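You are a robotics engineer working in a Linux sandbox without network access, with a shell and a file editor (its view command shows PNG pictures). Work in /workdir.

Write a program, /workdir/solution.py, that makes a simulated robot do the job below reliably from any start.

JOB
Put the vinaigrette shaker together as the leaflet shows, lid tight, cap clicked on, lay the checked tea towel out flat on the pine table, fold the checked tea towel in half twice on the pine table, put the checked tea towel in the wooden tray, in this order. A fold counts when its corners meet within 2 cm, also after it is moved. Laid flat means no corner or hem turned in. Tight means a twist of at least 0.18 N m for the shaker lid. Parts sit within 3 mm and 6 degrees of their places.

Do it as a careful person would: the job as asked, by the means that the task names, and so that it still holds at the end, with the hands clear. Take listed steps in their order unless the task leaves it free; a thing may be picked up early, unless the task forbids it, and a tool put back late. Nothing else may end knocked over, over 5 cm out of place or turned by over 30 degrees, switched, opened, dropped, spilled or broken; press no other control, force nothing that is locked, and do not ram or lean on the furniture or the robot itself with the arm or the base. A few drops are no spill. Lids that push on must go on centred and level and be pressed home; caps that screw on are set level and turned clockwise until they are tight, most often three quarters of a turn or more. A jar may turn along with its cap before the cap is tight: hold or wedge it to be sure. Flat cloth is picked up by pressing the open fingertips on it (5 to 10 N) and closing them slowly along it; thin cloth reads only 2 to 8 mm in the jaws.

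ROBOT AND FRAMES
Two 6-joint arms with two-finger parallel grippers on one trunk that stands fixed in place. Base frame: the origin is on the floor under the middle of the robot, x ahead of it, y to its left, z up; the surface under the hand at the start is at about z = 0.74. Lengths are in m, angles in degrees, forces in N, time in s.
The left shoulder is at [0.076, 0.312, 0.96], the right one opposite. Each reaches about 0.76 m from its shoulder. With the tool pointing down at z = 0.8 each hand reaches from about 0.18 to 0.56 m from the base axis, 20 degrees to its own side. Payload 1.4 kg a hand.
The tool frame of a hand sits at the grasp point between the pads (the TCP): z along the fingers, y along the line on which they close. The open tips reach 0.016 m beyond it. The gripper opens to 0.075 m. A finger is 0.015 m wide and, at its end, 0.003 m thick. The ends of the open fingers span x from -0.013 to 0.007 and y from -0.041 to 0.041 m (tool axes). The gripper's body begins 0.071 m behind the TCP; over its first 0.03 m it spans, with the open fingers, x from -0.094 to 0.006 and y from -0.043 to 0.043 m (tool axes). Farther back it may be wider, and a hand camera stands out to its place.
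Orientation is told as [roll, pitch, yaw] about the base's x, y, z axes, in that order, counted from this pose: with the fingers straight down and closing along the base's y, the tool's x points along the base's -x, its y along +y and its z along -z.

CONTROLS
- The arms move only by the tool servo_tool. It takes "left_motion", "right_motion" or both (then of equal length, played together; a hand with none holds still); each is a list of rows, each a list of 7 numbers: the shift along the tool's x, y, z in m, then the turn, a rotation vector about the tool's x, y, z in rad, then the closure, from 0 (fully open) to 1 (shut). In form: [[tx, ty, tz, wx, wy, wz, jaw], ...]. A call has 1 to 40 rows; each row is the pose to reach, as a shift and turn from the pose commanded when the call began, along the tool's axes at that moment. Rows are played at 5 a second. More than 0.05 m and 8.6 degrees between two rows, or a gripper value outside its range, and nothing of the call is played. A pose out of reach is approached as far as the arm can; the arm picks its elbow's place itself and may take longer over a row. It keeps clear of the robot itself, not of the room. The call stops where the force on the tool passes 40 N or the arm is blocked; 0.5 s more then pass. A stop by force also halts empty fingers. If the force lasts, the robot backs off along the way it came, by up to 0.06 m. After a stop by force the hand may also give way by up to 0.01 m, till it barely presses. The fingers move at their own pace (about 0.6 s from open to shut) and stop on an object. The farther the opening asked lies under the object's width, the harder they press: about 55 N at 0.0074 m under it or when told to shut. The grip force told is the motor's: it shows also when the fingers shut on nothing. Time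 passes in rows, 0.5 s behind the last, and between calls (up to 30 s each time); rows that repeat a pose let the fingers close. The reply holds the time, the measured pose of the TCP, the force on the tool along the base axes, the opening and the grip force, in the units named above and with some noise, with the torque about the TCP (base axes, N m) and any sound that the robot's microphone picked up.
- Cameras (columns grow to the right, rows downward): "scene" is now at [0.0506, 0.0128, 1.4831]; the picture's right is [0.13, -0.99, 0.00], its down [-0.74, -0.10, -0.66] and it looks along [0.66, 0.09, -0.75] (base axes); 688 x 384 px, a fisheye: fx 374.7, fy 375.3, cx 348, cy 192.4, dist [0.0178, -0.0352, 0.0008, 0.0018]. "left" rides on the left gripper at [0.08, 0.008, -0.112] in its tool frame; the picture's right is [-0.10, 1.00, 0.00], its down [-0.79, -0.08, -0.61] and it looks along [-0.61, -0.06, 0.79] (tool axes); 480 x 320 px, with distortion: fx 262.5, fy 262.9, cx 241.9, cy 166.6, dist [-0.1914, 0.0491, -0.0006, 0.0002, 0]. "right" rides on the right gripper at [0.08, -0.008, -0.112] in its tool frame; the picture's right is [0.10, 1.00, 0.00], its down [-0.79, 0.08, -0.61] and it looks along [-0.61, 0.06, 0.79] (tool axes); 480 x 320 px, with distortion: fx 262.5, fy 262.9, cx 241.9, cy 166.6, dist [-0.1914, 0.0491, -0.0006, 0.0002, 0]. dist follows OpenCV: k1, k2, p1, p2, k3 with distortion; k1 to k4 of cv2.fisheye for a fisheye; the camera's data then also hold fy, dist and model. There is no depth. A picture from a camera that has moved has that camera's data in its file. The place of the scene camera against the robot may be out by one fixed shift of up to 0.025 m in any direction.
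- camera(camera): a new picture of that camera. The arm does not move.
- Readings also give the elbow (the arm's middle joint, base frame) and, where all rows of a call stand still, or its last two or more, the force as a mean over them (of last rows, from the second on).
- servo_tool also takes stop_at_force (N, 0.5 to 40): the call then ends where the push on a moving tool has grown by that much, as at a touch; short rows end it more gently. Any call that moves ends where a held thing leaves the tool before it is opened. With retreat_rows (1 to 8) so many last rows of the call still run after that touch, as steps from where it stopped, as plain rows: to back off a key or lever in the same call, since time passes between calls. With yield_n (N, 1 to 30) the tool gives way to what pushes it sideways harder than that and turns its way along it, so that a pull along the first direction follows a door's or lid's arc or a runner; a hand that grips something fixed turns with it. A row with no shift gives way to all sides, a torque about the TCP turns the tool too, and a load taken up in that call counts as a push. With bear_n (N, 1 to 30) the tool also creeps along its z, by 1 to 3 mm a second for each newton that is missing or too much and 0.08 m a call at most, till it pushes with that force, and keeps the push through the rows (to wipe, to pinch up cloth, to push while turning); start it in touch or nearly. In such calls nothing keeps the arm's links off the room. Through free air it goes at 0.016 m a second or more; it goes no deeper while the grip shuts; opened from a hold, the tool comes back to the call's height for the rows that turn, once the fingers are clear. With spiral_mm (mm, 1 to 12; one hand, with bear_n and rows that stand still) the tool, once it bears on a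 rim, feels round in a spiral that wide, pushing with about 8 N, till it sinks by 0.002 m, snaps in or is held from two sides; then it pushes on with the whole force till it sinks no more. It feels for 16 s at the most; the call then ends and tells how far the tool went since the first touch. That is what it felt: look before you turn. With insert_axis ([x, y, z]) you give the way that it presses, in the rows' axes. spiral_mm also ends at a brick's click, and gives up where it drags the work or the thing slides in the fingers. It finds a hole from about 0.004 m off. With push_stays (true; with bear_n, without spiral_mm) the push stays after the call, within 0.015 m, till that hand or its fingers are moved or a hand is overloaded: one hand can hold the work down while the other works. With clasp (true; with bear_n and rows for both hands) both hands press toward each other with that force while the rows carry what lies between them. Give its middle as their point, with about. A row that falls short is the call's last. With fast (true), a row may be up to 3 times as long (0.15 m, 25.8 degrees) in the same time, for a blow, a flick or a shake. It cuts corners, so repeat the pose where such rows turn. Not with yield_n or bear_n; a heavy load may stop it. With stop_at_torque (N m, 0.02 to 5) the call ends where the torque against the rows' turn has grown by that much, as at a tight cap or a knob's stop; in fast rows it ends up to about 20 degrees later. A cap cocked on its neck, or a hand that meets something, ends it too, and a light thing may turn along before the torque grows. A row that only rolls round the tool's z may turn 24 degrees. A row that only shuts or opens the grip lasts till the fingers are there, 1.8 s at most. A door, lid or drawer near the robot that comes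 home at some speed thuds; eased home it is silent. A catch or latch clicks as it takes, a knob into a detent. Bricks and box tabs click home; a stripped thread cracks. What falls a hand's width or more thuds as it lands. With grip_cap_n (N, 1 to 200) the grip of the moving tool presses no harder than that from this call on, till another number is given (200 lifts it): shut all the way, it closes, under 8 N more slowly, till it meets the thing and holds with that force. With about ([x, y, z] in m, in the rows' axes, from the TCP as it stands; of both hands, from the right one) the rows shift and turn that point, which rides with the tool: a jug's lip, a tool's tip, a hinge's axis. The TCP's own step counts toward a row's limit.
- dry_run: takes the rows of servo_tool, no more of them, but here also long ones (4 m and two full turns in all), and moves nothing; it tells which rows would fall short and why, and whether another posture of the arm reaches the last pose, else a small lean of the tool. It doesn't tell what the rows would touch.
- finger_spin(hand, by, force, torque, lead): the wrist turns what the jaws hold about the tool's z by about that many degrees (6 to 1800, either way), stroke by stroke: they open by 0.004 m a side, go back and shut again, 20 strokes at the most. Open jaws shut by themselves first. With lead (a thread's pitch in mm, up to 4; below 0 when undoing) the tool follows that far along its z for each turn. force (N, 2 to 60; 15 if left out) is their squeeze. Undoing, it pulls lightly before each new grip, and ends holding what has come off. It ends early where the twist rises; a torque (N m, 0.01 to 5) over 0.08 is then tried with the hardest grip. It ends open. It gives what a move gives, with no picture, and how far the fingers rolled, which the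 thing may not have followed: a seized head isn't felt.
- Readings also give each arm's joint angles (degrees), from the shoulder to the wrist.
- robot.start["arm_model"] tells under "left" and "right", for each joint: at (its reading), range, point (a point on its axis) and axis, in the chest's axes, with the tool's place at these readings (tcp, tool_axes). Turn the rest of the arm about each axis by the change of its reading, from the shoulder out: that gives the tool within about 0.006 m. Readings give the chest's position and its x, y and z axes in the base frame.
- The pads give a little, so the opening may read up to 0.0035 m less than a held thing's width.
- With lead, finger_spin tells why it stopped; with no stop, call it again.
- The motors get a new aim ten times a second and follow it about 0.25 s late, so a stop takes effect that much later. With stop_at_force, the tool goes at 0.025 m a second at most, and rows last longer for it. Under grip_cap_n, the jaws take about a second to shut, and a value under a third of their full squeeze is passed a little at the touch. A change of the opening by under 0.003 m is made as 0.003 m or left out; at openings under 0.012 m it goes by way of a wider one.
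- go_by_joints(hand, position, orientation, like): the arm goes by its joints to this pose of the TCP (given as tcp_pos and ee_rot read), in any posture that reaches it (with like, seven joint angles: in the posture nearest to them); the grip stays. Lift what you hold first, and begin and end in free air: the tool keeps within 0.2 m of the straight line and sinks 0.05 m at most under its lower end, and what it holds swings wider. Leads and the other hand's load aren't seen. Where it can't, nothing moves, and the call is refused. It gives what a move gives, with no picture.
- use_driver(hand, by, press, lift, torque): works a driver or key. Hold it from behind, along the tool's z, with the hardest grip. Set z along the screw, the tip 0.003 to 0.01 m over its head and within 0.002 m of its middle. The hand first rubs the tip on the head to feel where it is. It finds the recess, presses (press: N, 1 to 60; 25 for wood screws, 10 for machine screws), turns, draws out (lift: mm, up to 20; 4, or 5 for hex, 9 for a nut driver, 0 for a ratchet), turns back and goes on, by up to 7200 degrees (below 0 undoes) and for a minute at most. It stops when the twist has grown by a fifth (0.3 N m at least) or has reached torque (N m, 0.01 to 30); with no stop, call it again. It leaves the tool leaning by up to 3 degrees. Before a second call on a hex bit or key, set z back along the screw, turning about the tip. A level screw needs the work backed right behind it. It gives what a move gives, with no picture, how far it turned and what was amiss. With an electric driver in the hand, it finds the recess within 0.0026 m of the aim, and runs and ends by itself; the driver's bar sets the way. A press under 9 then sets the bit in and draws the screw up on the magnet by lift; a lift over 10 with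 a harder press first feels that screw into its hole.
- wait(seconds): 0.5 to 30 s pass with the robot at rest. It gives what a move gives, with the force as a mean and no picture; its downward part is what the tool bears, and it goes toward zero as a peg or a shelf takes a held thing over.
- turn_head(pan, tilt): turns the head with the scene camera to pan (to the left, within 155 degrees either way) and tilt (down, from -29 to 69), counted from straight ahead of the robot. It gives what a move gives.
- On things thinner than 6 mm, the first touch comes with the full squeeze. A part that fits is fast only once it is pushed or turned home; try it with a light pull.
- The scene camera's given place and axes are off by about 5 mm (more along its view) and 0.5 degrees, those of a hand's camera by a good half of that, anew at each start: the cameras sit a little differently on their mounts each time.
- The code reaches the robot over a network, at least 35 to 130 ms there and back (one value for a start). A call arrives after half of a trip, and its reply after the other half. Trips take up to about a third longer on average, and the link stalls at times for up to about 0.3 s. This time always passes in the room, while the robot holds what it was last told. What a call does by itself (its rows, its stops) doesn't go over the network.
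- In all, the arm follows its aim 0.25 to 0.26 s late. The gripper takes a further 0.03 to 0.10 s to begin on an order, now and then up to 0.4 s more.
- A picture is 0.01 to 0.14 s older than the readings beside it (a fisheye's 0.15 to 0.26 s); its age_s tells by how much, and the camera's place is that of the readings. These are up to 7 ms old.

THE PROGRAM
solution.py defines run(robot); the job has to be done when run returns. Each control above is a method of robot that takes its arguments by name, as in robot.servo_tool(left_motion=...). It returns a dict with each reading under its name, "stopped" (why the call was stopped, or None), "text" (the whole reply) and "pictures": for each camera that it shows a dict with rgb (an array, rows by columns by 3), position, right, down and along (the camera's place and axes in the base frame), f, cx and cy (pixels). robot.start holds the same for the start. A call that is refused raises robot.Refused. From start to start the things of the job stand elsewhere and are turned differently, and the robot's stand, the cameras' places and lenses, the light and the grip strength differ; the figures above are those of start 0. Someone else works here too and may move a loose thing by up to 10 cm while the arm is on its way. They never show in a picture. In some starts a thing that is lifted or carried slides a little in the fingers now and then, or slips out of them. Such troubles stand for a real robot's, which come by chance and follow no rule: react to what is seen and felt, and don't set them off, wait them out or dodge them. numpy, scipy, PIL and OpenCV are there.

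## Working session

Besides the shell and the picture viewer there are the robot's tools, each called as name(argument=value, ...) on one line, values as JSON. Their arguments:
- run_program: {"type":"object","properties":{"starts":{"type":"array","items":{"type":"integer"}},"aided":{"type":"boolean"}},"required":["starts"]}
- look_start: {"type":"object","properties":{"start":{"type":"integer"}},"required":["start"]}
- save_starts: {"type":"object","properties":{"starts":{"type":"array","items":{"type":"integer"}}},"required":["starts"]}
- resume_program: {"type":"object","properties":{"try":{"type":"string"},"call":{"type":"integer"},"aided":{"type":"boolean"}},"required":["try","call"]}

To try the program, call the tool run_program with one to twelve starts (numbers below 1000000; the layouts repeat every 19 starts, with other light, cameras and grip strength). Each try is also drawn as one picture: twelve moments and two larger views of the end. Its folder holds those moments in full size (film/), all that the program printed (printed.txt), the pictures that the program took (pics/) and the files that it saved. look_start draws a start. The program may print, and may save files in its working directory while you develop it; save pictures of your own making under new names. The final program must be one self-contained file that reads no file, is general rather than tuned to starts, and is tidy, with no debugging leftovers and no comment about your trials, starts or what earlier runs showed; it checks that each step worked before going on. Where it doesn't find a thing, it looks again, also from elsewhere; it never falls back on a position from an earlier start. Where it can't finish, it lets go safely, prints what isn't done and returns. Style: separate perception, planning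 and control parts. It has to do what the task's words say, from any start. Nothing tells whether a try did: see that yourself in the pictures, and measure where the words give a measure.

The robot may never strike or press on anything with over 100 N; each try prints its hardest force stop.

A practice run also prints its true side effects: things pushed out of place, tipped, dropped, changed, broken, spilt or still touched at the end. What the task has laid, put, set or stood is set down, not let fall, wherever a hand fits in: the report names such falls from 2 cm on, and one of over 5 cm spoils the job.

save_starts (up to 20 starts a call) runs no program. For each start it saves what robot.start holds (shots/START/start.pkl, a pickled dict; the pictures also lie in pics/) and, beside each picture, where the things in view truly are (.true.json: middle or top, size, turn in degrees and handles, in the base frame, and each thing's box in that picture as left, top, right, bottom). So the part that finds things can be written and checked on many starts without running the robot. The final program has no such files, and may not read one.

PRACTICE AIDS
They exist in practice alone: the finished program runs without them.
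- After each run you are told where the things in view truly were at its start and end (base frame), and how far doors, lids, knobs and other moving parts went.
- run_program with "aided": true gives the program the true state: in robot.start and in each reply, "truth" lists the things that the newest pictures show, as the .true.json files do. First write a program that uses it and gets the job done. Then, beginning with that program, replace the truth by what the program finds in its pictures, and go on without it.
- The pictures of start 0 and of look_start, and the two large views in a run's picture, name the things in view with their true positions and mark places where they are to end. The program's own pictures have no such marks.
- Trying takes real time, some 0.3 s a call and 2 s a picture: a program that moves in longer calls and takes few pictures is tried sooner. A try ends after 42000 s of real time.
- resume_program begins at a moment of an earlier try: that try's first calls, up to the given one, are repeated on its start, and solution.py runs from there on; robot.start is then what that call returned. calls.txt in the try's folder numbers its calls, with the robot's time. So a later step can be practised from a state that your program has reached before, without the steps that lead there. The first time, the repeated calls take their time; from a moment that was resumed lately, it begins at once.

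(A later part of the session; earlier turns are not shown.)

```bash
cd /workdir/dev; python3 - <<'E'
from ed import *
sub('20_view.py','WORKTOP = Grid((0.16, 0.80), (-0.72, 0.56), 0.004)','WORKTOP = Grid((0.16, 0.80), (-0.76, 0.66), 0.004)')
cut('30_planning.py','def plan_stand','def standing','''def plan_stand(arm, room):
    """Where the shaker is to end: beyond the board from where the towel will lie."""
    points, costs = free_places(arm, room, BOTTLE.radius, 0.11)
    return best(zip(costs + 20 * abs(room.layout.board.centre[1] + 0.13 - points[:, 1]), points))


''')
sub('10_geometry.py','''    """A step of the job did not work out."""
''','''    """A step of the job did not work out."""


class Dropped(Trouble):
    """What a hand held has left it."""
''')
sub('40_control.py','''        """Plays tracks of equal length, {arm: [Step]}. Tells why it was stopped, if it was."""''',
'''        """Plays tracks of equal length, {arm: [Step]}. Tells whether a stop asked for in `options` came."""''')
cut('40_control.py','            stopped = self.call("servo_tool", **motions, **options)["stopped"]','    @staticmethod\n    def _rows','''            for arm, track in batch.items():
                arm.aim, arm.course, step = track[-1]
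                arm.goal, arm.gap, arm.load = step.q, step.gap, step.push
            if self._servo(list(batch), motions, options):
                return True
            for arm, track in batch.items():
                if "bear_n" in options:
                    arm.lose_aim()
                elif free and hold and first + 40 >= count and not arm.load.any():
                    arm.learn(arm.goal - track[max(len(track) - hold - 5, 0)][2].q)
        return False

    def _servo(self, arms, motions, options):
        reply = self.call("servo_tool", **motions, **options)
        stopped = reply["stopped"] or ("out of reach" if "out of reach" in reply["text"] else None)
        if not stopped:
            return False
        for arm in arms:
            arm.lose_aim()
        if "left the tool" in stopped:
            raise Dropped(stopped)
        if not {"stop_at_force", "stop_at_torque"} & set(options) or "reach" in stopped:
            raise Trouble(f"the arm was stopped: {stopped}")
        return True

''')
cut('40_control.py','        if self.call("servo_tool", **motions, **options)["stopped"]:',None,'''        self._servo(arms, motions, options)

    def relax(self, *arms):
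        """Stops pushing, where the tools are."""
        self.follow({arm: [arm.pose] for arm in arms}, least=3, free=False)

    def travel(self, arm, pose, height=OVERHEAD, **options):
        """Goes up, over everything at this height, and down to a pose."""
        if arm.target.p[2] < height - 0.02:
            top = overhead(arm, arm.target, height)
            self.straight({arm: top}, hold=0)
        self.follow({arm: [overhead(arm, pose, height), pose]}, **options)
''')
sub('40_control.py','''        self.course = np.zeros(6)
        self.unsure[:] = True
''','''        self.course, self.load = np.zeros(6), np.zeros(3)
        self.unsure[:] = True
''')
open('src/52_shaker.py','w').write('''

class ShakerJob:
    """Assembles the shaker with the left hand; the right one holds the bottle for the last twist."""

    SEATS = {STRAINER: (BOTTLE, 0.112), LID: (BOTTLE, 0.109), CAP: (LID, 0.026)}

    def __init__(self, rig, layout, views):
        self.rig, self.arm, self.layout = rig, rig.left, layout
        self.parts = find_parts(SCORES, views, layout)
        self.held = None

    def room(self, *without):
        return Room(self.layout, [part for kind, part in self.parts.items() if kind not in without])

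    def shot(self):
        return Cues(self.rig.look(self.arm), self.layout)

    def search(self, kind):
        """Looks for a part all over the table, then from other places."""
        views = []
        for wide in (False, True):
            for pose in search_viewpoints(self.arm, self.layout.board, wide):
                self.rig.travel(self.arm, pose, hold=3)
                views.append(self.rig.look(self.arm))
            park(self.rig, self.arm)
            views.append(self.rig.look())
            others = [part for part in self.parts.values() if part.kind is not kind]
            found = find_parts([kind], views, self.layout, others)
            if found:
                return found[kind]
        raise Trouble(f"the {kind.name} is not to be found")

    def locate(self, kind):
        """Measures a loose part from close by, and searches for it if it is not where it was."""
        for _ in range(3):
            part = self.parts.pop(kind, None) or self.search(kind)
            shots = []
            for pose in close_viewpoints(self.arm, part, self.room()):
                self.rig.travel(self.arm, pose, pose.p[2] if shots else OVERHEAD, hold=3, gap=WIDEST)
                shots.append(self.shot())
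            part, support = fit_either_way(part, shots, self.layout.board)
            trace("located", kind.name, support, part.middle, part.tilt, verdict(part))  #DBG
            if support > kind.doubt:
                self.parts[kind] = part
                return part
        raise Trouble(f"the {kind.name} cannot be made out")

    def pick(self, kind, pose):
        """Takes a part with the tool at this pose, after a last look at it."""
        rig, arm, part = self.rig, self.arm, self.parts[kind]
        if pose is None:
            raise Trouble(f"there is no way to take the {kind.name}")
        rig.travel(arm, pose.raised(0.04), hold=3, gap=gap_for(kind))
        seen, support = fit_part(part, [self.shot()], vec(3, 3, 3 if part.tilt > 60 else 0.5, 1, 1), (6, 4, 3, 2))
        shift = at_height(seen.middle - part.middle, 0)
        trace("last look", support, shift * 1000)  #DBG
        if support < 0.7 * kind.doubt or norm(shift) > 0.008:
            raise Trouble(f"the {kind.name} is no longer where it was")
        pose = pose.shifted(shift)
        rig.straight({arm: pose.raised(0.006)}, pace=0.012)
        rig.settle({arm: pose.raised(0.006)}, within=0.0015)
        rig.straight({arm: pose}, least=3)
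        grip = arm.pose.inverse().then(part.pose.shifted(shift))
        rig.grip([arm], 0, hold=7, grip_cap_n=GRASPS[kind].force)
        trace("gripped", arm.opening, (arm.pose.p - pose.p) * 1000)  #DBG
        self.held = Part(kind, centred(grip, kind))
        del self.parts[kind]
        if not 1.6 * kind.radius - 0.003 < arm.opening < 2 * kind.radius + 0.004:
            self.held = None
            self.let_go(kind)
            raise Trouble(f"the {kind.name} is not in the fingers as it should be")
        rig.straight({arm: pose.raised(0.04)}, pace=0.012)

    def measure_held(self, shot):
        """Brings the place of the held part in the fingers up to date."""
        part = Part(self.held.kind, shot.view.hand.then(self.held.pose))
        seen, support = fit_held(part, shot)
        trace("held", support, shot.view.hand.to_local(seen.middle) * 1000, angle_between(seen.axis, part.axis), verdict(seen))  #DBG
        if support > 0.7 * part.kind.doubt:
            self.held = Part(part.kind, shot.view.hand.inverse().then(seen.pose))

    def carry(self, goal, target=None, roll=None):
        """Brings the held part over its goal, which lies on the part `target` if one is given.

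        Looks at both there and returns the tool's pose that sets it down.
        """
        kind, room = self.held.kind, self.room(BOTTLE, STRAINER, LID) if target else self.room()
        for rise in (0.06 if target else 0.03, None):
            pose = plan_placing(self.arm, self.held.pose, goal, room, roll)
            if pose is None:
                raise Trouble(f"there is no way to set the {kind.name} down")
            if rise is None:
                return pose
            roll = self.arm.joints_for(pose)[5]
            self.rig.travel(self.arm, overhead(self.arm, pose, pose.p[2] + rise), hold=3)
            shot = self.shot()
            self.measure_held(shot)
            if target:
                shot.hide(Part(kind, shot.view.hand.then(self.held.pose)))
                seen, support = fit_part(self.parts[target], [shot], vec(2, 2, 0.3, 0.1, 0.1), (5, 3, 2))
                shift = at_height(seen.middle - self.parts[target].middle, 0)
                trace("target", support, shift * 1000, verdict(seen))  #DBG
                if support < 0.6 * target.doubt or norm(shift) > 0.006:
                    raise Trouble(f"the {target.name} is no longer where it was")
                goal = Part(kind, goal.pose.shifted(shift))

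    def lower(self, pose, force, above=0.012):
        """Sets the held part down and presses it. Returns how far above its goal it has stayed."""
        rig, arm = self.rig, self.arm
        rig.straight({arm: pose.raised(above)}, pace=0.012)
        rig.settle({arm: pose.raised(above)})
        rig.straight({arm: pose}, pace=0.004, free=False, hold=0)
        rig.follow({arm: [pose]}, push=-UP * force, least=4)
        trace("lowered", (arm.pose.p - pose.p) * 1000, arm.force)  #DBG
        return arm.pose.p[2] - pose.p[2]

    def let_go(self, kind):
        rig, arm = self.rig, self.arm
        if self.held:
            self.parts[kind], self.held = Part(kind, arm.pose.then(self.held.pose)), None
        rig.relax(arm)
        rig.grip([arm], gap_for(kind), rows=3)
        rig.straight({arm: leant_into_reach(arm, arm.target.backed(0.03).raised(0.015), 1) or arm.target}, pace=0.012)

    def put(self, goal):
        """Sets the held part down on the table or the board."""
        self.lower(self.carry(goal), 4)
        self.let_go(goal.kind)

    def stand_bottle(self):
        bottle = self.locate(BOTTLE)
        room = self.room(BOTTLE)
        site = plan_site(self.arm, room, bottle)
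        if bottle.tilt > 60 and plan_raising(self.arm, bottle, site, room) is None:
            grasp, laid = plan_relaying(self.arm, bottle, site, room) or (None, None)
            self.pick(BOTTLE, grasp)
            pose = laid.pose.then(self.held.pose.inverse())
            self.rig.travel(self.arm, pose.raised(0.03))
            self.lower(pose, 4)
            self.let_go(BOTTLE)
            bottle = self.locate(BOTTLE)
        if bottle.tilt > 5 or norm(bottle.pose.p - site) > 0.02:
            self.pick(BOTTLE, plan_raising(self.arm, bottle, site, room) if bottle.tilt > 60
                      else plan_grasp(self.arm, bottle, room))
            self.put(standing(BOTTLE, site))
            bottle = self.locate(BOTTLE)
        if bottle.tilt > 5:
            raise Trouble("the bottle does not stand")

    def seat(self, kind):
        base, height = self.SEATS[kind]
        return standing(kind, self.parts[base].at(height))

    def bring(self, kind, target, roll=None):
        """Fetches a part and returns the tool's pose that seats it, with the part held over that."""
        part = self.locate(kind)
        self.pick(kind, plan_grasp(self.arm, part, self.room(kind)))
        return self.carry(self.seat(kind), target, roll)

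    def inspect(self, kind):
        """How far a part that was fitted lies off its seat: sideways, upward, and its tilt."""
        seat, shots = self.seat(kind), []
        for pose in close_viewpoints(self.arm, seat, self.room(*SCORES)):
            self.rig.travel(self.arm, pose, pose.p[2], hold=3, gap=WIDEST)
            shots.append(self.shot())
        part, support = fit_part(seat, shots, vec(6, 6, 5, 10, 10))
        offset = part.middle - seat.middle
        trace("inspected", kind.name, support, offset * 1000, part.tilt, verdict(part))  #DBG
        if support < kind.doubt:
            self.parts.pop(kind, None)
            raise Trouble(f"the {kind.name} is not on the shaker")
        self.parts[kind] = part
        return norm(offset[:2]), offset[2], part.tilt

    def insert_strainer(self):
        self.lower(self.bring(STRAINER, BOTTLE), 5)
        self.let_go(STRAINER)
        aside, above, tilt = self.inspect(STRAINER)
''')
sub('24_parts.py','''    contours: tuple
''','''    contours: tuple
    doubt: float = 0.6
''')
sub('24_parts.py','("line", ((0.025, 0.119),))))','("line", ((0.025, 0.119),))), 0.3)')
sub('24_parts.py','''    def level(self, image, z):''','''    def hide(self, part):
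        """Takes what a part covers out of account."""
        hull = cv2.convexHull(self.view.project(part.surface()).round().astype(np.int32))
        covered = grown(cv2.fillConvexPoly(np.zeros(self.white.shape, np.uint8), hull, 1), 4)
        self.blind = {cue: mask | covered for cue, mask in self.blind.items()}

    def level(self, image, z):''')
sub('24_parts.py','''SHELF = Grid(''','''def fit_either_way(part, shots, board):
    """Like fit_resting; a lying part is also tried end for end."""
    guesses = [part] + [part_at(part.kind, part.middle, -part.axis)] * (part.tilt > 60)
    return max((fit_resting(guess, shots, board) for guess in guesses), key=lambda fit: fit[1])


def centred(grip, kind):
    """A part's pose in the tool frame once the flat pads have closed on it."""
    axis = unit(grip.R[:, 2] * (1, 0, 1))
    middle = grip.to_base(UP * kind.height / 2) * (1, 0, 1)
    across = vec(0, 1, 0)
    return Pose(middle - axis * kind.height / 2, np.c_[np.cross(across, axis), across, axis])


def fit_held(part, shot):
    """Fits a part in the fingers, where it can slide along the pads and pivot between them."""
    return max((fit_part(Part(part.kind, part.pose.shifted(shot.view.hand.R[:, 2] * slid)), [shot],
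                         vec(4, 0.7, 4, 1.5, 6), (8, 5, 3, 2)) for slid in (0, 0.006)), key=lambda fit: fit[1])


SHELF = Grid(''')
cut('24_parts.py','        for way in [axis] if axis[2]','        scores[:, norm','''        part, support = fit_either_way(part_at(kind, vec(SHELF.place(cell), z), axis), shots, board)
        trace("find", kind.name, score, support, part.middle, part.tilt)  #DBG
        if support > 0.55 * kind.doubt and min(score, 1) * support > best[0]:
            best = (min(score, 1) * support, part)
''')
open('dbg.py','a').write('''
TNAMES = {'bottle': 'vinaigrette shaker', 'strainer': 'strainer insert', 'lid': 'shaker lid', 'cap': 'spout cap'}
def verdict(part):
    t = TRUTH.get(TNAMES[part.kind.name])
    return '' if not t else f"err {((part.middle - t['centre']) * 1000).round(1)} t{part.tilt:.0f}/{t['tilt']}"
def truths(*names):
    return ' '.join(f"{n}{TRUTH[TNAMES[n]]['centre']}t{TRUTH[TNAMES[n]]['tilt']}y{TRUTH[TNAMES[n]]['yaw']:.0f}" for n in names or TNAMES if TNAMES[n] in TRUTH)
KINDS = {k.name: k for k in (BOTTLE, STRAINER, LID, CAP)}
''')
sub('/workdir/dev/dbg.py','def plain(o):\n','def plain(o):\n    if isinstance(o, Kind): return ("@kind", o.name)\n')
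sub('/workdir/dev/dbg.py','return {k: plain(v) for k, v in o.items()}\n    if isinstance(o, list): return [plain','return {plain(k) if isinstance(k, Kind) else k: plain(v) for k, v in o.items()}\n    if isinstance(o, list): return [plain')
sub('/workdir/dev/dbg.py','def unplain(o):\n','def unplain(o):\n    if isinstance(o, tuple) and len(o) == 2 and isinstance(o[0], str) and o[0] == "@kind": return KINDS[o[1]]\n')
sub('/workdir/dev/dbg.py','return {k: unplain(v) for k, v in o.items()}\n    if isinstance(o, list): return [unplain','return {unplain(k): unplain(v) for k, v in o.items()}\n    if isinstance(o, list): return [unplain')
E
cat > x8.py <<'E'
def body(robot):
    rig=Rig(robot); layout,views=calibrate(rig); job=ShakerJob(rig,layout,views)
    trace('tray',(layout.tray.centre-TRUTH['wooden tray']['centre'][:2])*1000,wrap(layout.tray.yaw-TRUTH['wooden tray']['yaw']-90,180),'board',(layout.board.centre-TRUTH['prep board']['centre'][:2])*1000)
    checkpoint('cal',rig,(layout,job.parts))
    job.stand_bottle(); checkpoint('stood',rig,(layout,job.parts))
    job.insert_strainer(); checkpoint('strainer',rig,(layout,job.parts))
    job.lower(job.bring(LID,STRAINER,roll=-105),8); trace(truths()); checkpoint('lid',rig,(layout,job.parts,job.held)); job.shot(); trace(truths())
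E
python3 build.py x8.py
```

```text
(no output)
```

run_program(starts=[38,40,44,48], aided=true)

```text
start 38: the program ran to its end; ended at 244 s after 115 calls; force stops 0; side effects: shaker lid is still touched; picture: runs/022_start38/film.png
truly, at the start (base frame, m): vinaigrette shaker middle [0.379, 0.209, 0.807], turned 16.0 degrees; strainer insert middle [0.478, 0.251, 0.754], turned 120.0 degrees; shaker lid middle [0.338, 0.304, 0.766], turned -9.0 degrees; spout cap middle [0.278, 0.161, 0.753], turned -159.0 degrees; checked tea towel middle [0.366, -0.056, 0.764], its own corners [[0.399, -0.111, 0.741], [0.241, -0.029, 0.741], [0.31, -0.112, 0.751], [0.552, -0.01, 0.741]], 16% lying open; pine table top [0.535, -0.1, 0.74], turned -90.0 degrees; linen tray top [0.347, -0.467, 0.745], turned -91.0 degrees; prep board middle [0.356, 0.25, 0.743], turned -92.0 degrees
truly, at the end (base frame, m): vinaigrette shaker middle [0.389, 0.113, 0.8], turned 1.0 degrees; shaker lid middle [0.389, 0.112, 0.869], turned 65.0 degrees; spout cap middle [0.278, 0.16, 0.753], turned -159.0 degrees; checked tea towel middle [0.366, -0.056, 0.764], its own corners [[0.399, -0.111, 0.741], [0.241, -0.029, 0.741], [0.31, -0.112, 0.751], [0.552, -0.01, 0.741]], 16% lying open; pine table top [0.535, -0.1, 0.74], turned -90.0 degrees; linen tray top [0.347, -0.467, 0.745], turned -91.0 degrees; prep board middle [0.356, 0.25, 0.743], turned -92.0 degrees; wooden tray middle [0.347, -0.467, 0.755], turned -91.0 degrees
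real 282 calls 115

start 40: the program ran to its end; ended at 120 s after 53 calls; force stops 1, the hardest at 43 N; side effects: shaker is still touched; picture: runs/022_start40/film.png
truly, at the start (base frame, m): vinaigrette shaker middle [0.562, 0.237, 0.768], turned 83.0 degrees; strainer insert middle [0.364, 0.342, 0.754], turned 13.0 degrees; shaker lid middle [0.264, 0.346, 0.766], turned -23.0 degrees; spout cap middle [0.333, 0.216, 0.755], turned -74.0 degrees; checked tea towel middle [0.435, -0.066, 0.766], its own corners [[0.465, -0.124, 0.741], [0.314, -0.036, 0.741], [0.35, -0.122, 0.741], [0.614, -0.011, 0.741]], 16% lying open; pine table top [0.535, -0.05, 0.74], turned -90.0 degrees; linen tray top [0.325, -0.364, 0.745], turned -98.0 degrees; prep board middle [0.36, 0.299, 0.743], turned -93.0 degrees; wooden tray middle [0.325, -0.364, 0.755], turned -98.0 degrees
truly, at the end (base frame, m): vinaigrette shaker middle [0.318, 0.083, 0.767], turned 141.0 degrees; strainer insert middle [0.364, 0.342, 0.754], turned 13.0 degrees; shaker lid middle [0.264, 0.346, 0.766], turned -23.0 degrees; spout cap middle [0.333, 0.216, 0.755], turned -74.0 degrees; checked tea towel middle [0.435, -0.066, 0.766], its own corners [[0.465, -0.124, 0.741], [0.314, -0.036, 0.741], [0.35, -0.122, 0.741], [0.614, -0.011, 0.741]], 16% lying open; pine table top [0.535, -0.05, 0.74], turned -90.0 degrees; linen tray top [0.325, -0.364, 0.745], turned -98.0 degrees; prep board middle [0.36, 0.299, 0.743], turned -93.0 degrees; wooden tray middle [0.325, -0.364, 0.755], turned -98.0 degrees
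[53] in straight
    return self.follow({arm: [arm.target.toward(pose, k / count) for k in range(1, count + 1)]
           ~~~~~~~~~~~^^^^^^^^^^^^^^^^^^^^^^^^^^^^^^^^^^^^^^^^^^^^^^^^^^^^^^^^^^^^^^^^^^^^^^^^
                        for arm, pose in goals.items()}, **options)
                        ^^^^^^^^^^^^^^^^^^^^^^^^^^^^^^^^^^^^^^^^^^^
  File "solution.py", line 1383, in follow
    return self.play(tracks, **options)
           ~~~~~~~~~^^^^^^^^^^^^^^^^^^^
  File "solution.py", line 1308, in play
    if self._servo(list(batch), motions, options):
       ~~~~~~~~~~~^^^^^^^^^^^^^^^^^^^^^^^^^^^^^^^
  File "solution.py", line 1327, in _servo
    raise Trouble(f"the arm was stopped: {stopped}")
<run_path>.Trouble: the arm was stopped: stopped in row 2 (left hand): the force on the tool passed its limit at 43 N (the readings are from after the stop); the commanded pose is now the measured one

real 130 calls 53

start 44: the program ran to its end; ended at 120 s after 49 calls; force stops 0; side effects: none; picture: runs/022_start44/film.png
truly, at the start (base frame, m): vinaigrette shaker middle [0.508, 0.12, 0.767], turned 39.0 degrees; strainer insert middle [0.455, 0.32, 0.754], turned -33.0 degrees; shaker lid middle [0.29, 0.324, 0.766], turned -97.0 degrees; spout cap middle [0.221, 0.067, 0.748], turned 73.0 degrees; checked tea towel middle [0.349, -0.117, 0.767], its own corners [[0.371, -0.176, 0.741], [0.233, -0.066, 0.741], [0.272, -0.164, 0.75], [0.537, -0.09, 0.741]], 16% lying open; pine table top [0.535, -0.1, 0.74], turned -90.0 degrees; linen tray top [0.353, -0.488, 0.745], turned -108.0 degrees; prep board middle [0.346, 0.282, 0.743], turned -97.0 degrees
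truly, at the end (base frame, m): vinaigrette shaker middle [0.579, 0.109, 0.768], turned 37.0 degrees; strainer insert middle [0.455, 0.32, 0.754], turned -33.0 degrees; shaker lid middle [0.29, 0.324, 0.766], turned -97.0 degrees; spout cap middle [0.221, 0.067, 0.748], turned 73.0 degrees; checked tea towel middle [0.349, -0.117, 0.767], its own corners [[0.371, -0.176, 0.741], [0.233, -0.066, 0.741], [0.272, -0.164, 0.75], [0.537, -0.09, 0.741]], 16% lying open; pine table top [0.535, -0.1, 0.74], turned -90.0 degrees; linen tray top [0.353, -0.488, 0.745], turned -108.0 degrees; prep board middle [0.346, 0.282, 0.743], turned -97.0 degrees; wooden tray middle [0.353, -0.488, 0.755], turned -108.0 degrees; shaker leaflet middle [0.75, -0.15, 0.873], turned -107.0 degrees
[49] elf.straight({arm: top}, hold=0)
    ~~~~~~~~~~~~~^^^^^^^^^^^^^^^^^^^^
  File "solution.py", line 1395, in straight
    return self.follow({arm: [arm.target.toward(pose, k / count) for k in range(1, count + 1)]
           ~~~~~~~~~~~^^^^^^^^^^^^^^^^^^^^^^^^^^^^^^^^^^^^^^^^^^^^^^^^^^^^^^^^^^^^^^^^^^^^^^^^
                        for arm, pose in goals.items()}, **options)
                        ^^^^^^^^^^^^^^^^^^^^^^^^^^^^^^^^^^^^^^^^^^^
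  File "solution.py", line 1383, in follow
    return self.play(tracks, **options)
           ~~~~~~~~~^^^^^^^^^^^^^^^^^^^
  File "solution.py", line 1308, in play
    if self._servo(list(batch), motions, options):
       ~~~~~~~~~~~^^^^^^^^^^^^^^^^^^^^^^^^^^^^^^^
  File "solution.py", line 1325, in _servo
    raise Dropped(stopped)
<run_path>.Dropped: stopped in row 5 (left hand): the held thing left the tool; the commanded pose is now the measured one

real 126 calls 49

start 48: the program ran to its end; ended at 223 s after 102 calls; force stops 0; side effects: shaker lid is still touched; picture: runs/022_start48/film.png
truly, at the start (base frame, m): vinaigrette shaker middle [0.458, 0.108, 0.8], turned -180.0 degrees; strainer insert middle [0.391, 0.342, 0.752], turned 60.0 degrees; shaker lid middle [0.251, 0.28, 0.766], turned 120.0 degrees; spout cap middle [0.321, 0.061, 0.748], turned -24.0 degrees; checked tea towel middle [0.406, -0.083, 0.765], its own corners [[0.442, -0.136, 0.741], [0.28, -0.06, 0.742], [0.319, -0.151, 0.741], [0.585, -0.033, 0.741]], 16% lying open; pine table top [0.535, -0.1, 0.74], turned -90.0 degrees; linen tray top [0.348, -0.493, 0.745], turned -86.0 degrees; prep board middle [0.355, 0.25, 0.743], turned -90.0 degrees; wooden tray middle [0.348, -0.493, 0.755], turned -86.0 degrees
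truly, at the end (base frame, m): vinaigrette shaker middle [0.431, 0.118, 0.8], turned -129.0 degrees; strainer insert middle [0.428, 0.116, 0.864], turned -6.0 degrees; shaker lid middle [0.428, 0.121, 0.927], turned -154.0 degrees; spout cap middle [0.321, 0.061, 0.748], turned -24.0 degrees; checked tea towel middle [0.406, -0.083, 0.765], its own corners [[0.442, -0.136, 0.741], [0.28, -0.06, 0.742], [0.319, -0.151, 0.741], [0.585, -0.033, 0.741]], 16% lying open; linen tray top [0.348, -0.493, 0.745], turned -86.0 degrees; prep board middle [0.355, 0.25, 0.743], turned -90.0 degrees; wooden tray middle [0.348, -0.493, 0.755], turned -86.0 degrees; shaker leaflet middle [0.751, -0.127, 0.873], turned -99.0 degrees
[102] Traceback (most recent call last):
  File "solution.py", line 1708, in debug_run
    try: body(robot)
         ~~~~^^^^^^^
  File "solution.py", line 1727, in body
    job.lower(job.bring(LID,STRAINER,roll=-105),8); trace(truths()); checkpoint('lid',rig,(layout,job.parts,job.held)); job.shot(); trace(truths())
              ~~~~~~~~~^^^^^^^^^^^^^^^^^^^^^^^^
  File "solution.py", line 1632, in bring
    return self.carry(self.seat(kind), target, roll)
           ~~~~~~~~~~^^^^^^^^^^^^^^^^^^^^^^^^^^^^^^^
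  File "solution.py", line 1578, in carry
    raise Trouble(f"the {target.name} is no longer where it was")
<run_path>.Trouble: the strainer is no longer where it was

real 237 calls 102
```

```bash
cd /workdir/dev; for s in 38 48; do ./tr.sh 022_start$s 33 | grep -v find | cut -c1-150; echo; done; for s in 40 44; do ./tr.sh 022_start$s 33 | grep -v find | grep '^\[\|^  s' | cut -c1-200; echo; done
```

```text
[33] calibrated [-0. 0.2 0.7 2.3 0.1 1.2 12.8 0.5 1.2 2.3 1.2 0.7 -0.5 0.1 -0. 0.2 1.7 0. -1.4 1.3 -0.3 -0.7 -6.1 16.3 0.6 2. 2.7 0.1 0.1 0. -8.2 4.2 
-0.3 0.9 -0.3 -9.9 -8.9 -2.6 -11.2 -16.2 -1.3] [[112, 101], [95, 82, 89, 105, 108, 89], [25, 22, 51, 93, 74, 78, 54, 87]]
[33] tray [-2.216 -5.2] -0.3236 board [-1.891 1.082]
[33] checkpoint cal
[37] located bottle 0.4653 [0.378 0.211 0.807] 5.499e-05 err [-0.7 1.7 0.3] t0/0
[39] last look 0.5128 [-0.883 -1.415 0.]
  s: 2.0 3.2 0.7
[44] gripped 0.0547 [-0.591 0.962 -2.126]
[48] held 0.7669 [-0.813 -0.05 45.04] 0.3695 err [-0.5 0.8 -1.1] t0/1
  s: 2.7 2.8 3.1 1.3 5.7
[55] lowered [-3.869 2.272 -1.456] [-0.94 -0.61 6.13]
[63] located bottle 0.7152 [0.387 0.113 0.8] 0.0009067 err [0.4 1.4 0.4] t0/0
[63] checkpoint stood
[67] located strainer 0.8041 [0.476 0.254 0.752] 15.5 err [-1.7 3.1 -1.2] t16/22
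[70] last look 0.8388 [-1.878 -2.202 0.]
  s: 3.7 2.1 4.0 4.5 1.9
[77] gripped 0.0473 [-0.129 1.927 0.51]
[81] held 0.6308 [1.78 0.583 13.715] 5.923 err [-2.8 2.9 4.4] t5/7
[81] target 0.7593 [-0.675 -1.257 0.] err [-0.3 0.2 0.3] t0/0
  s: 3.2 5.4 3.0 2.4 1.1
[88] lowered [-1.175 1.579 5.538] [1. -0.7 12.91]
[95] inspected strainer 0.8984 [0.437 -3.186 4.079] 13.42 err [-1.2 1.2 -0.6] t13/16
[95] checkpoint strainer
[99] located lid 0.8806 [0.335 0.306 0.766] 0.0001294 err [-2.8 1.6 0.2] t0/0
[102] last look 0.8344 [-1.203 -1.77 0.]
  s: 1.9 1.6
[106] gripped 0.0573 [-0.88 1.883 -0.209]
[110] held 0.8123 [1.512 0.045 -0.54] 1.339 err [-0.2 -3.7 2.3] t1/0
[110] target 0.7537 [0.208 -4.661 0.] err [-1. -3.4 0.3] t13/16
  s: 1.4 0.6
[114] lowered [-0.318 1.836 0.47] [0.87 -0.03 13.89]
[114] bottle[0.389, 0.113, 0.8]t1y1 strainer[0.389, 0.112, 0.859]t1y104 lid[0.389, 0.112, 0.869]t1y65 cap[0.278, 0.16, 0.753]t23y-159
[114] checkpoint lid
[115] bottle[0.389, 0.113, 0.8]t1y1 strainer[0.389, 0.112, 0.859]t1y104 lid[0.389, 0.112, 0.869]t1y65 cap[0.278, 0.16, 0.753]t23y-159

[33] calibrated [-0.1 0.2 0.5 0.7 0.1 -0.9 6.2 1.7 1.2 3.3 0.6 -1.2 -0.7 0.1 0.1 0.6 0.9 0.2 1. 0.7 -2.3 7.1 -5.7 11.1 -3.7 1.6 0.1 0.1 -0. -0.2 -5.8 
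-0.1 0.8 -0.3 -6.5 9.4 0. -10. 5.8 -1.2] [[117, 94], [117, 72, 93, 98, 103, 100], [29, 26, 56, 84, 82, 79, 49, 56]]
[33] tray [-1.963 -1.249] 0.8468 board [-1.54 -0.56]
[33] checkpoint cal
[37] located bottle 0.6675 [0.46 0.11 0.8] 0.0009803 err [1.5 1.9 0.] t0/0
[39] last look 0.638 [-1.914 -0.966 0.]
  s: 2.9 0.9
[43] gripped 0.0545 [1.655 0.802 0.546]
[47] held 0.6374 [2.268 -0.589 46.512] 1.178 err [-0.5 2.3 -0.4] t1/1
  s: 2.0 1.6 1.6 1.1
[53] lowered [0.029 0.118 -0.973] [-1.42 0.1 6.54]
[61] located bottle 0.6566 [0.432 0.118 0.8] 0.0007758 err [0.7 0.4 0.1] t0/0
[61] checkpoint stood
[65] located strainer 0.9232 [0.389 0.343 0.75] 10.92 err [-2.1 0.6 -1.6] t11/17
[68] last look 0.8811 [0.371 -1.677 0.]
  s: 0.4
[71] gripped 0.0475 [0.173 -1.545 -0.414]
[75] held 0.5976 [-1.126 -0.451 15.319] 11.56 err [0.9 -0.1 -0.7] t11/7
[75] target 0.7158 [-1.615 -1.526 0.] err [-0.9 -1.1 0.1] t0/0
  s: 3.2 3.7 1.2
[80] lowered [-0.324 1.646 3.005] [0.39 -0.41 10.06]
[87] inspected strainer 0.8239 [-2.473 -0.91 3.417] 15.61 err [1.2 1.5 -1.5] t16/16
[87] checkpoint strainer
[91] located lid 0.8932 [0.249 0.281 0.766] 0.0001036 err [-2. 1.1 -0.1] t0/0
[94] last look 0.9272 [-2.16 -0.573 0.]
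  s: 2.2 0.5
[98] gripped 0.0575 [-0.479 0.57 0.021]
[102] held 0.777 [1.372 0.036 -0.295] 2.022 err [1.1 -3.5 0.2] t2/0
[102] target 0.8947 [-1.869 -6.222 0.] err [-0.6 -4.7 -0.3] t16/16
[102] Traceback (most recent call last):
File "solution.py", line 1708, in debug_run
try: body(robot)
~~~~^^^^^^^
File "solution.py", line 1727, in body
job.lower(job.bring(LID,STRAINER,roll=-105),8); trace(truths()); checkpoint('lid',rig,(layout,job.parts,job.held)); job.shot(); trace(truths())
~~~~~~~~~^^^^^^^^^^^^^^^^^^^^^^^^
File "solution.py", line 1632, in bring
return self.carry(self.seat(kind), target, roll)
~~~~~~~~~~^^^^^^^^^^^^^^^^^^^^^^^^^^^^^^^
File "solution.py", line 1578, in carry
raise Trouble(f"the {target.name} is no longer where it was")
<run_path>.Trouble: the strainer is no longer where it was


[33] calibrated [-0.4 0.4 0.3 0.4 -0.3 0. 2.8 2.9 2.8 -3.2 -3. 4.7 -0.5 0.4 -0.1 0.9 0.7 0.2 1.7 -1.5 1.2 11. -0.5 9.4 -1.9 0. 4.4 -0.3 0.1 0.1 -5.5 -3.1 10.3
[33] tray [-6.814 -0.507] 0.9321 board [-2.472 0.505]
[33] checkpoint cal
[37] located bottle 0.7276 [0.561 0.236 0.767] 90.64 err [-0.9 -1.3 -0.9] t91/90
[40] last look 0.5567 [-1.461 -1.761 0.]
  s: 6.7 1.9
[44] gripped 0.0547 [-0.891 0.975 -0.513]
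  s: 15.9 15.0 14.2 10.6 10.3
[53] > stopped in row 2 (left hand): the force on the tool passed its limit at 43 N (the readings are from after the stop); the commanded pose is now the measured one
[53] in straight

[33] calibrated [0.1 0.2 0.3 1.1 1.8 -0.6 5.4 -3.8 -0.5 -1.6 0. 3.7 -0.4 -0. -0. 0.5 1.1 -0.2 -0.6 -0.6 2.8 -1. -3.7 12.8 0.3 2.9 -2.5 -0. -0.2 -0.1 3.1 2.3 12.3
[33] tray [-1.752 -5.857] 0.06756 board [-2.407 -1.553]
[33] checkpoint cal
[37] located bottle 0.5679 [0.51 0.12 0.766] 87.98 err [2.5 -0.2 -0.8] t88/90
[40] last look 0.5589 [-2.605 -1.275 0.]
  s: 2.4 3.1 4.4 2.2 0.7
[47] gripped 0.0543 [-0.318 1.864 -0.118]
[49] > stopped in row 5 (left hand): the held thing left the tool; the commanded pose is now the measured one
[49] elf.straight({arm: top}, hold=0)
```

```bash
cd /workdir/dev; cat > q2.py <<'E'
from env import *
# replay aims from the rows to see aim - q per call
for name,rng in (('022_start38',(49,55)),('022_start38',(71,77)),('022_start38',(82,88)),('022_start48',(76,80))):
    L=load_log(name); ch=Chain(1)
    for i in range(*rng):
        n,a,r=L['calls'][i-1]
        if n!='servo_tool': continue
        ax=Rotation.from_euler('xyz',r['left_ee_rot'],degrees=True).as_matrix(); q=ch.inverse(Pose(vec(r['left_tcp_pos']),ax@FINGERS_DOWN))
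        last=vec(a['left_motion'][-1]); print(i,len(a['left_motion']),'q',q.round(2),'last row',(last[:3]*1000).round(1),np.degrees(last[3:6]).round(2))
    print()
E
python3 q2.py
```

```text
49 4 q [-30.84  35.13  86.17  55.78  -0.48  -2.33] last row [ 1.8  1.2 16.5] [ 1.46 -0.14 -0.73]
50 9 q [-30.99  35.25  86.19  55.34  -0.47  -2.39] last row [0.1 3.2 1. ] [-1.35  0.08  0.11]
51 9 q [-30.63  35.55  85.94  55.88  -0.52  -1.83] last row [1.4 1.8 0.1] [-0.14  0.37  0.2 ]
52 9 q [-30.82  35.1   86.15  55.53  -0.4   -1.82] last row [-0.9 -0.4 -1.1] [-0.15 -0.32  0.03]
53 9 q [-30.83  35.58  86.51  55.4   -0.22  -1.93] last row [1.  0.4 1. ] [-0.08  0.33 -0.12]
54 5 q [-30.81  35.89  87.91  53.59  -0.21  -1.91] last row [ 1.2  0.  10.6] [ 0.07  0.06 -0.04]

71 6 q [-6.58 56.22 68.7  57.04 -1.97  7.12] last row [-4.2 -2.2 31.4] [-0.07 -0.62 -1.26]
72 9 q [-6.66 56.34 69.02 56.79 -1.95  7.04] last row [2.6 9.7 1.6] [-1.53  0.64  0.86]
73 10 q [-6.52 56.76 68.98 57.15 -2.26  7.08] last row [ 1.2 -1.7  1.4] [ 0.36  0.36 -0.11]
74 10 q [-6.67 56.84 69.   57.36 -2.34  6.82] last row [-0.4 -0.3 -0.9] [ 0.05 -0.14 -0.2 ]
75 10 q [-6.63 56.94 67.98 57.47 -2.33  6.87] last row [-0.9  0.  -1.3] [-0.02 -0.27  0.01]
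76 5 q [-6.61 57.11 68.95 56.34 -2.33  6.89] last row [0.9 0.  5.8] [ 0.02  0.04 -0.04]

82 8 q [-30.9   28.66  89.19  54.76   0.47  -2.08] last row [ 2.2 -2.3 62.2] [-0.86  6.15  0.14]
83 9 q [-31.55  28.77  88.71  55.83   0.32  -2.73] last row [14.5  4.5  8.8] [-0.19  2.84  0.59]
84 9 q [-31.22  29.5   87.94  54.88   0.72  -2.4 ] last row [-3.5  2.4  1. ] [-0.17 -0.55  0.07]
85 9 q [-31.11  29.21  88.47  55.43   0.46  -2.19] last row [ 2.1 -0.3 -1.1] [0.16 0.23 0.08]
86 9 q [-31.21  29.33  88.24  55.15   0.62  -2.49] last row [-1.7 -0.6 -0.8] [-0.02 -0.4  -0.01]
87 5 q [-31.24  29.42  88.65  54.75   0.59  -2.32] last row [ 1.6 -0.3 11. ] [ 0.09 -0.08  0.16]

76 8 q [-18.47  46.    64.09  75.89  -8.51 -47.05] last row [ 1.   2.4 54.7] [ 2.25 12.43 -7.28]
77 9 q [-18.41  46.1   62.87  75.95  -9.23 -46.95] last row [-3.9  2.1 -0.5] [-0.52 -1.04  1.39]
78 9 q [-18.33  46.14  63.4   75.79  -9.11 -47.01] last row [1.  1.9 2.2] [-0.4   0.32 -0.12]
79 5 q [-18.31  46.15  65.25  74.09  -9.12 -46.97] last row [-1.2  0.7 12.1] [-0.11  0.16  0.04]
```

```bash
cd /workdir/dev; cat > x9.py <<'E'
def body(robot):
    rig=Rig(robot); park(rig); L=rig.left; ch=L.chain
    def send(qs):
        o=ch.forward(L.aim).inverse(); rows=[]
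        for q in qs:
            p=o.then(ch.forward(q)); rows.append(vec(p.p,np.radians(rotvec_of(p.R)),0).tolist())
        r=rig.call('servo_tool',left_motion=rows); L.aim=qs[-1]
    P=reaching(L,vec(0.38,0.15,0.92)); rig.follow({L:[P]}); q0=L.joints_for(P); pl=ch.play(q0); rng=np.random.default_rng(0)
    sg=vec(1,1,1,-1,1,1); D={}
    for name,amp,prof in (('now',0.75,(0.8,0.45,0.15,0)),('slow',1.5,np.linspace(0.9,0,10)),('s1',0.75,(0,)),('m1',1.5,(0,)),('m2',1.5,(0.5,0)),('m4',1.5,(.75,.5,.25,0)),('ease',1.5,(0.5,0.2,0.07,0)),('b2',2.2,(0.5,0))):
        R=[];X=[]
        for k in range(8):
            t=q0+rng.normal(size=6)*0.4; back=t-sg*(amp+pl)
            send([(L.aim+back)/2]+[back]*3+[t+sg*(pl*0.2-amp)]+[t+sg*(pl-amp*s) for s in prof]+[t+sg*pl]*2)
            R.append(sg*(L.q-t)); X.append(ch.forward(L.q).p-ch.forward(t).p)
        print(name,'mean',np.mean(R,0).round(2),'sd',np.std(R,0).round(2),'tcp sd',(np.std(X,0)*1000).round(1))
E
python3 build.py x9.py
```

```text
(no output)
```

run_program(starts=[38,48])

```text
start 38: the program ran to its end; ended at 180 s after 66 calls; force stops 0; side effects: none; picture: runs/023_start38/film.png
truly, at the start (base frame, m): vinaigrette shaker middle [0.379, 0.209, 0.807], turned 16.0 degrees; strainer insert middle [0.478, 0.251, 0.754], turned 120.0 degrees; shaker lid middle [0.338, 0.304, 0.766], turned -9.0 degrees; spout cap middle [0.278, 0.161, 0.753], turned -159.0 degrees; checked tea towel middle [0.366, -0.056, 0.764], its own corners [[0.399, -0.111, 0.741], [0.241, -0.029, 0.741], [0.31, -0.112, 0.751], [0.552, -0.01, 0.741]], 16% lying open; pine table top [0.535, -0.1, 0.74], turned -90.0 degrees; linen tray top [0.347, -0.467, 0.745], turned -91.0 degrees; prep board middle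 [0.356, 0.25, 0.743], turned -92.0 degrees
truly, at the end (base frame, m): vinaigrette shaker middle [0.379, 0.209, 0.807], turned 16.0 degrees; strainer insert middle [0.478, 0.251, 0.754], turned 120.0 degrees; shaker lid middle [0.338, 0.304, 0.766], turned -9.0 degrees; spout cap middle [0.278, 0.161, 0.753], turned -159.0 degrees; checked tea towel middle [0.366, -0.056, 0.764], its own corners [[0.399, -0.111, 0.741], [0.241, -0.029, 0.741], [0.31, -0.112, 0.751], [0.552, -0.01, 0.741]], 16% lying open; pine table top [0.535, -0.1, 0.74], turned -90.0 degrees; linen tray top [0.347, -0.467, 0.745], turned -91.0 degrees; prep board middle [0.356, 0.25, 0.743], turned -92.0 degrees; wooden tray middle [0.347, -0.467, 0.755], turned -91.0 degrees
now mean [-0.38  0.14  0.12  0.19  0.2   0.08] sd [0.1  0.13 0.19 0.17 0.16 0.13] tcp sd [0.6 0.4 0.3]
slow mean [-0.35  0.12  0.13  0.29  0.08  0.18] sd [0.08 0.13 0.21 0.2  0.09 0.13] tcp sd [0.4 0.5 0.5]
s1 mean [-0.23  0.47 -0.18  0.07  0.18  0.1 ] sd [0.07 0.19 0.31 0.21 0.07 0.07] tcp sd [0.6 0.4 1.3]
m1 mean [-0.08  0.43  0.04  0.02  0.08  0.15] sd [0.17 0.12 0.31 0.26 0.12 0.16] tcp sd [0.3 1.  1.1]
m2 mean [-0.24  0.41 -0.22 -0.07  0.12  0.14] sd [0.11 0.23 0.34 0.24 0.12 0.1 ] tcp sd [0.5 0.9 0.8]
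m4 mean [-0.29  0.24 -0.02  0.12  0.1   0.14] sd [0.08 0.11 0.25 0.15 0.1  0.1 ] tcp sd [1.  0.5 0.7]
ease mean [-0.36  0.21  0.09  0.2   0.09  0.  ] sd [0.07 0.11 0.16 0.15 0.12 0.11] tcp sd [0.6 0.6 0.7]
b2 mean [-0.36  0.65 -0.12  0.09  0.14 -0.09] sd [0.11 0.17 0.23 0.17 0.13 0.1 ] tcp sd [0.7 0.8 0.9]
real 140 calls 66

start 48: the program ran to its end; ended at 181 s after 66 calls; force stops 0; side effects: none; picture: runs/023_start48/film.png
truly, at the start (base frame, m): vinaigrette shaker middle [0.458, 0.108, 0.8], turned -180.0 degrees; strainer insert middle [0.391, 0.342, 0.752], turned 60.0 degrees; shaker lid middle [0.251, 0.28, 0.766], turned 120.0 degrees; spout cap middle [0.321, 0.061, 0.748], turned -24.0 degrees; checked tea towel middle [0.406, -0.083, 0.765], its own corners [[0.442, -0.136, 0.741], [0.28, -0.06, 0.742], [0.319, -0.151, 0.741], [0.585, -0.033, 0.741]], 16% lying open; pine table top [0.535, -0.1, 0.74], turned -90.0 degrees; linen tray top [0.348, -0.493, 0.745], turned -86.0 degrees; prep board middle [0.355, 0.25, 0.743], turned -90.0 degrees; wooden tray middle [0.348, -0.493, 0.755], turned -86.0 degrees
truly, at the end (base frame, m): vinaigrette shaker middle [0.458, 0.108, 0.8], turned -180.0 degrees; strainer insert middle [0.391, 0.342, 0.752], turned 60.0 degrees; shaker lid middle [0.251, 0.28, 0.766], turned 120.0 degrees; spout cap middle [0.321, 0.061, 0.748], turned -24.0 degrees; checked tea towel middle [0.406, -0.083, 0.765], its own corners [[0.442, -0.136, 0.741], [0.28, -0.06, 0.742], [0.319, -0.151, 0.741], [0.585, -0.033, 0.741]], 16% lying open; pine table top [0.535, -0.1, 0.74], turned -90.0 degrees; linen tray top [0.348, -0.493, 0.745], turned -86.0 degrees; prep board middle [0.355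, 0.25, 0.743], turned -90.0 degrees; wooden tray middle [0.348, -0.493, 0.755], turned -86.0 degrees
now mean [-0.06  0.25 -0.2  -0.01 -0.31  0.32] sd [0.07 0.23 0.23 0.22 0.12 0.07] tcp sd [0.4 0.2 1.2]
slow mean [-0.01  0.26 -0.19 -0.   -0.38  0.36] sd [0.08 0.16 0.16 0.16 0.15 0.12] tcp sd [0.6 0.2 0.8]
s1 mean [-0.06  0.34 -0.29 -0.14 -0.26  0.23] sd [0.07 0.16 0.26 0.15 0.1  0.13] tcp sd [0.6 0.3 0.5]
m1 mean [ 0.12  0.72 -0.47 -0.24 -0.27  0.26] sd [0.04 0.19 0.24 0.2  0.08 0.15] tcp sd [0.3 0.3 0.8]
m2 mean [-0.01  0.44 -0.33 -0.17 -0.17  0.19] sd [0.09 0.16 0.22 0.18 0.09 0.09] tcp sd [0.5 0.7 0.3]
m4 mean [-0.03  0.26 -0.31  0.01 -0.37  0.28] sd [0.06 0.13 0.16 0.08 0.14 0.11] tcp sd [0.4 0.5 0.2]
ease mean [-0.06  0.41 -0.49 -0.13 -0.38  0.3 ] sd [0.04 0.1  0.06 0.11 0.07 0.06] tcp sd [0.4 0.4 0.6]
b2 mean [ 0.04  0.52 -0.33 -0.19 -0.28  0.27] sd [0.11 0.14 0.17 0.1  0.14 0.07] tcp sd [0.7 0.4 0.5]
real 140 calls 66
```

```bash
cd /workdir/dev; cat > q3.py <<'E'
from env import *
ims=[]
for name,calls in (('022_start38',(48,81,93,110)),('022_start48',(47,75,85,102))):
    L=load_log(name)
    for c in calls:
        v=min((v for v in L['views'] if not v.fisheye),key=lambda v:abs(v.call-c)); ims.append(cv2.resize(v.rgb[20:260,120:360],None,fx=1.35,fy=1.35,interpolation=cv2.INTER_CUBIC))
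show(ims,4)
E
python3 q3.py
```

```text
(no output)
```

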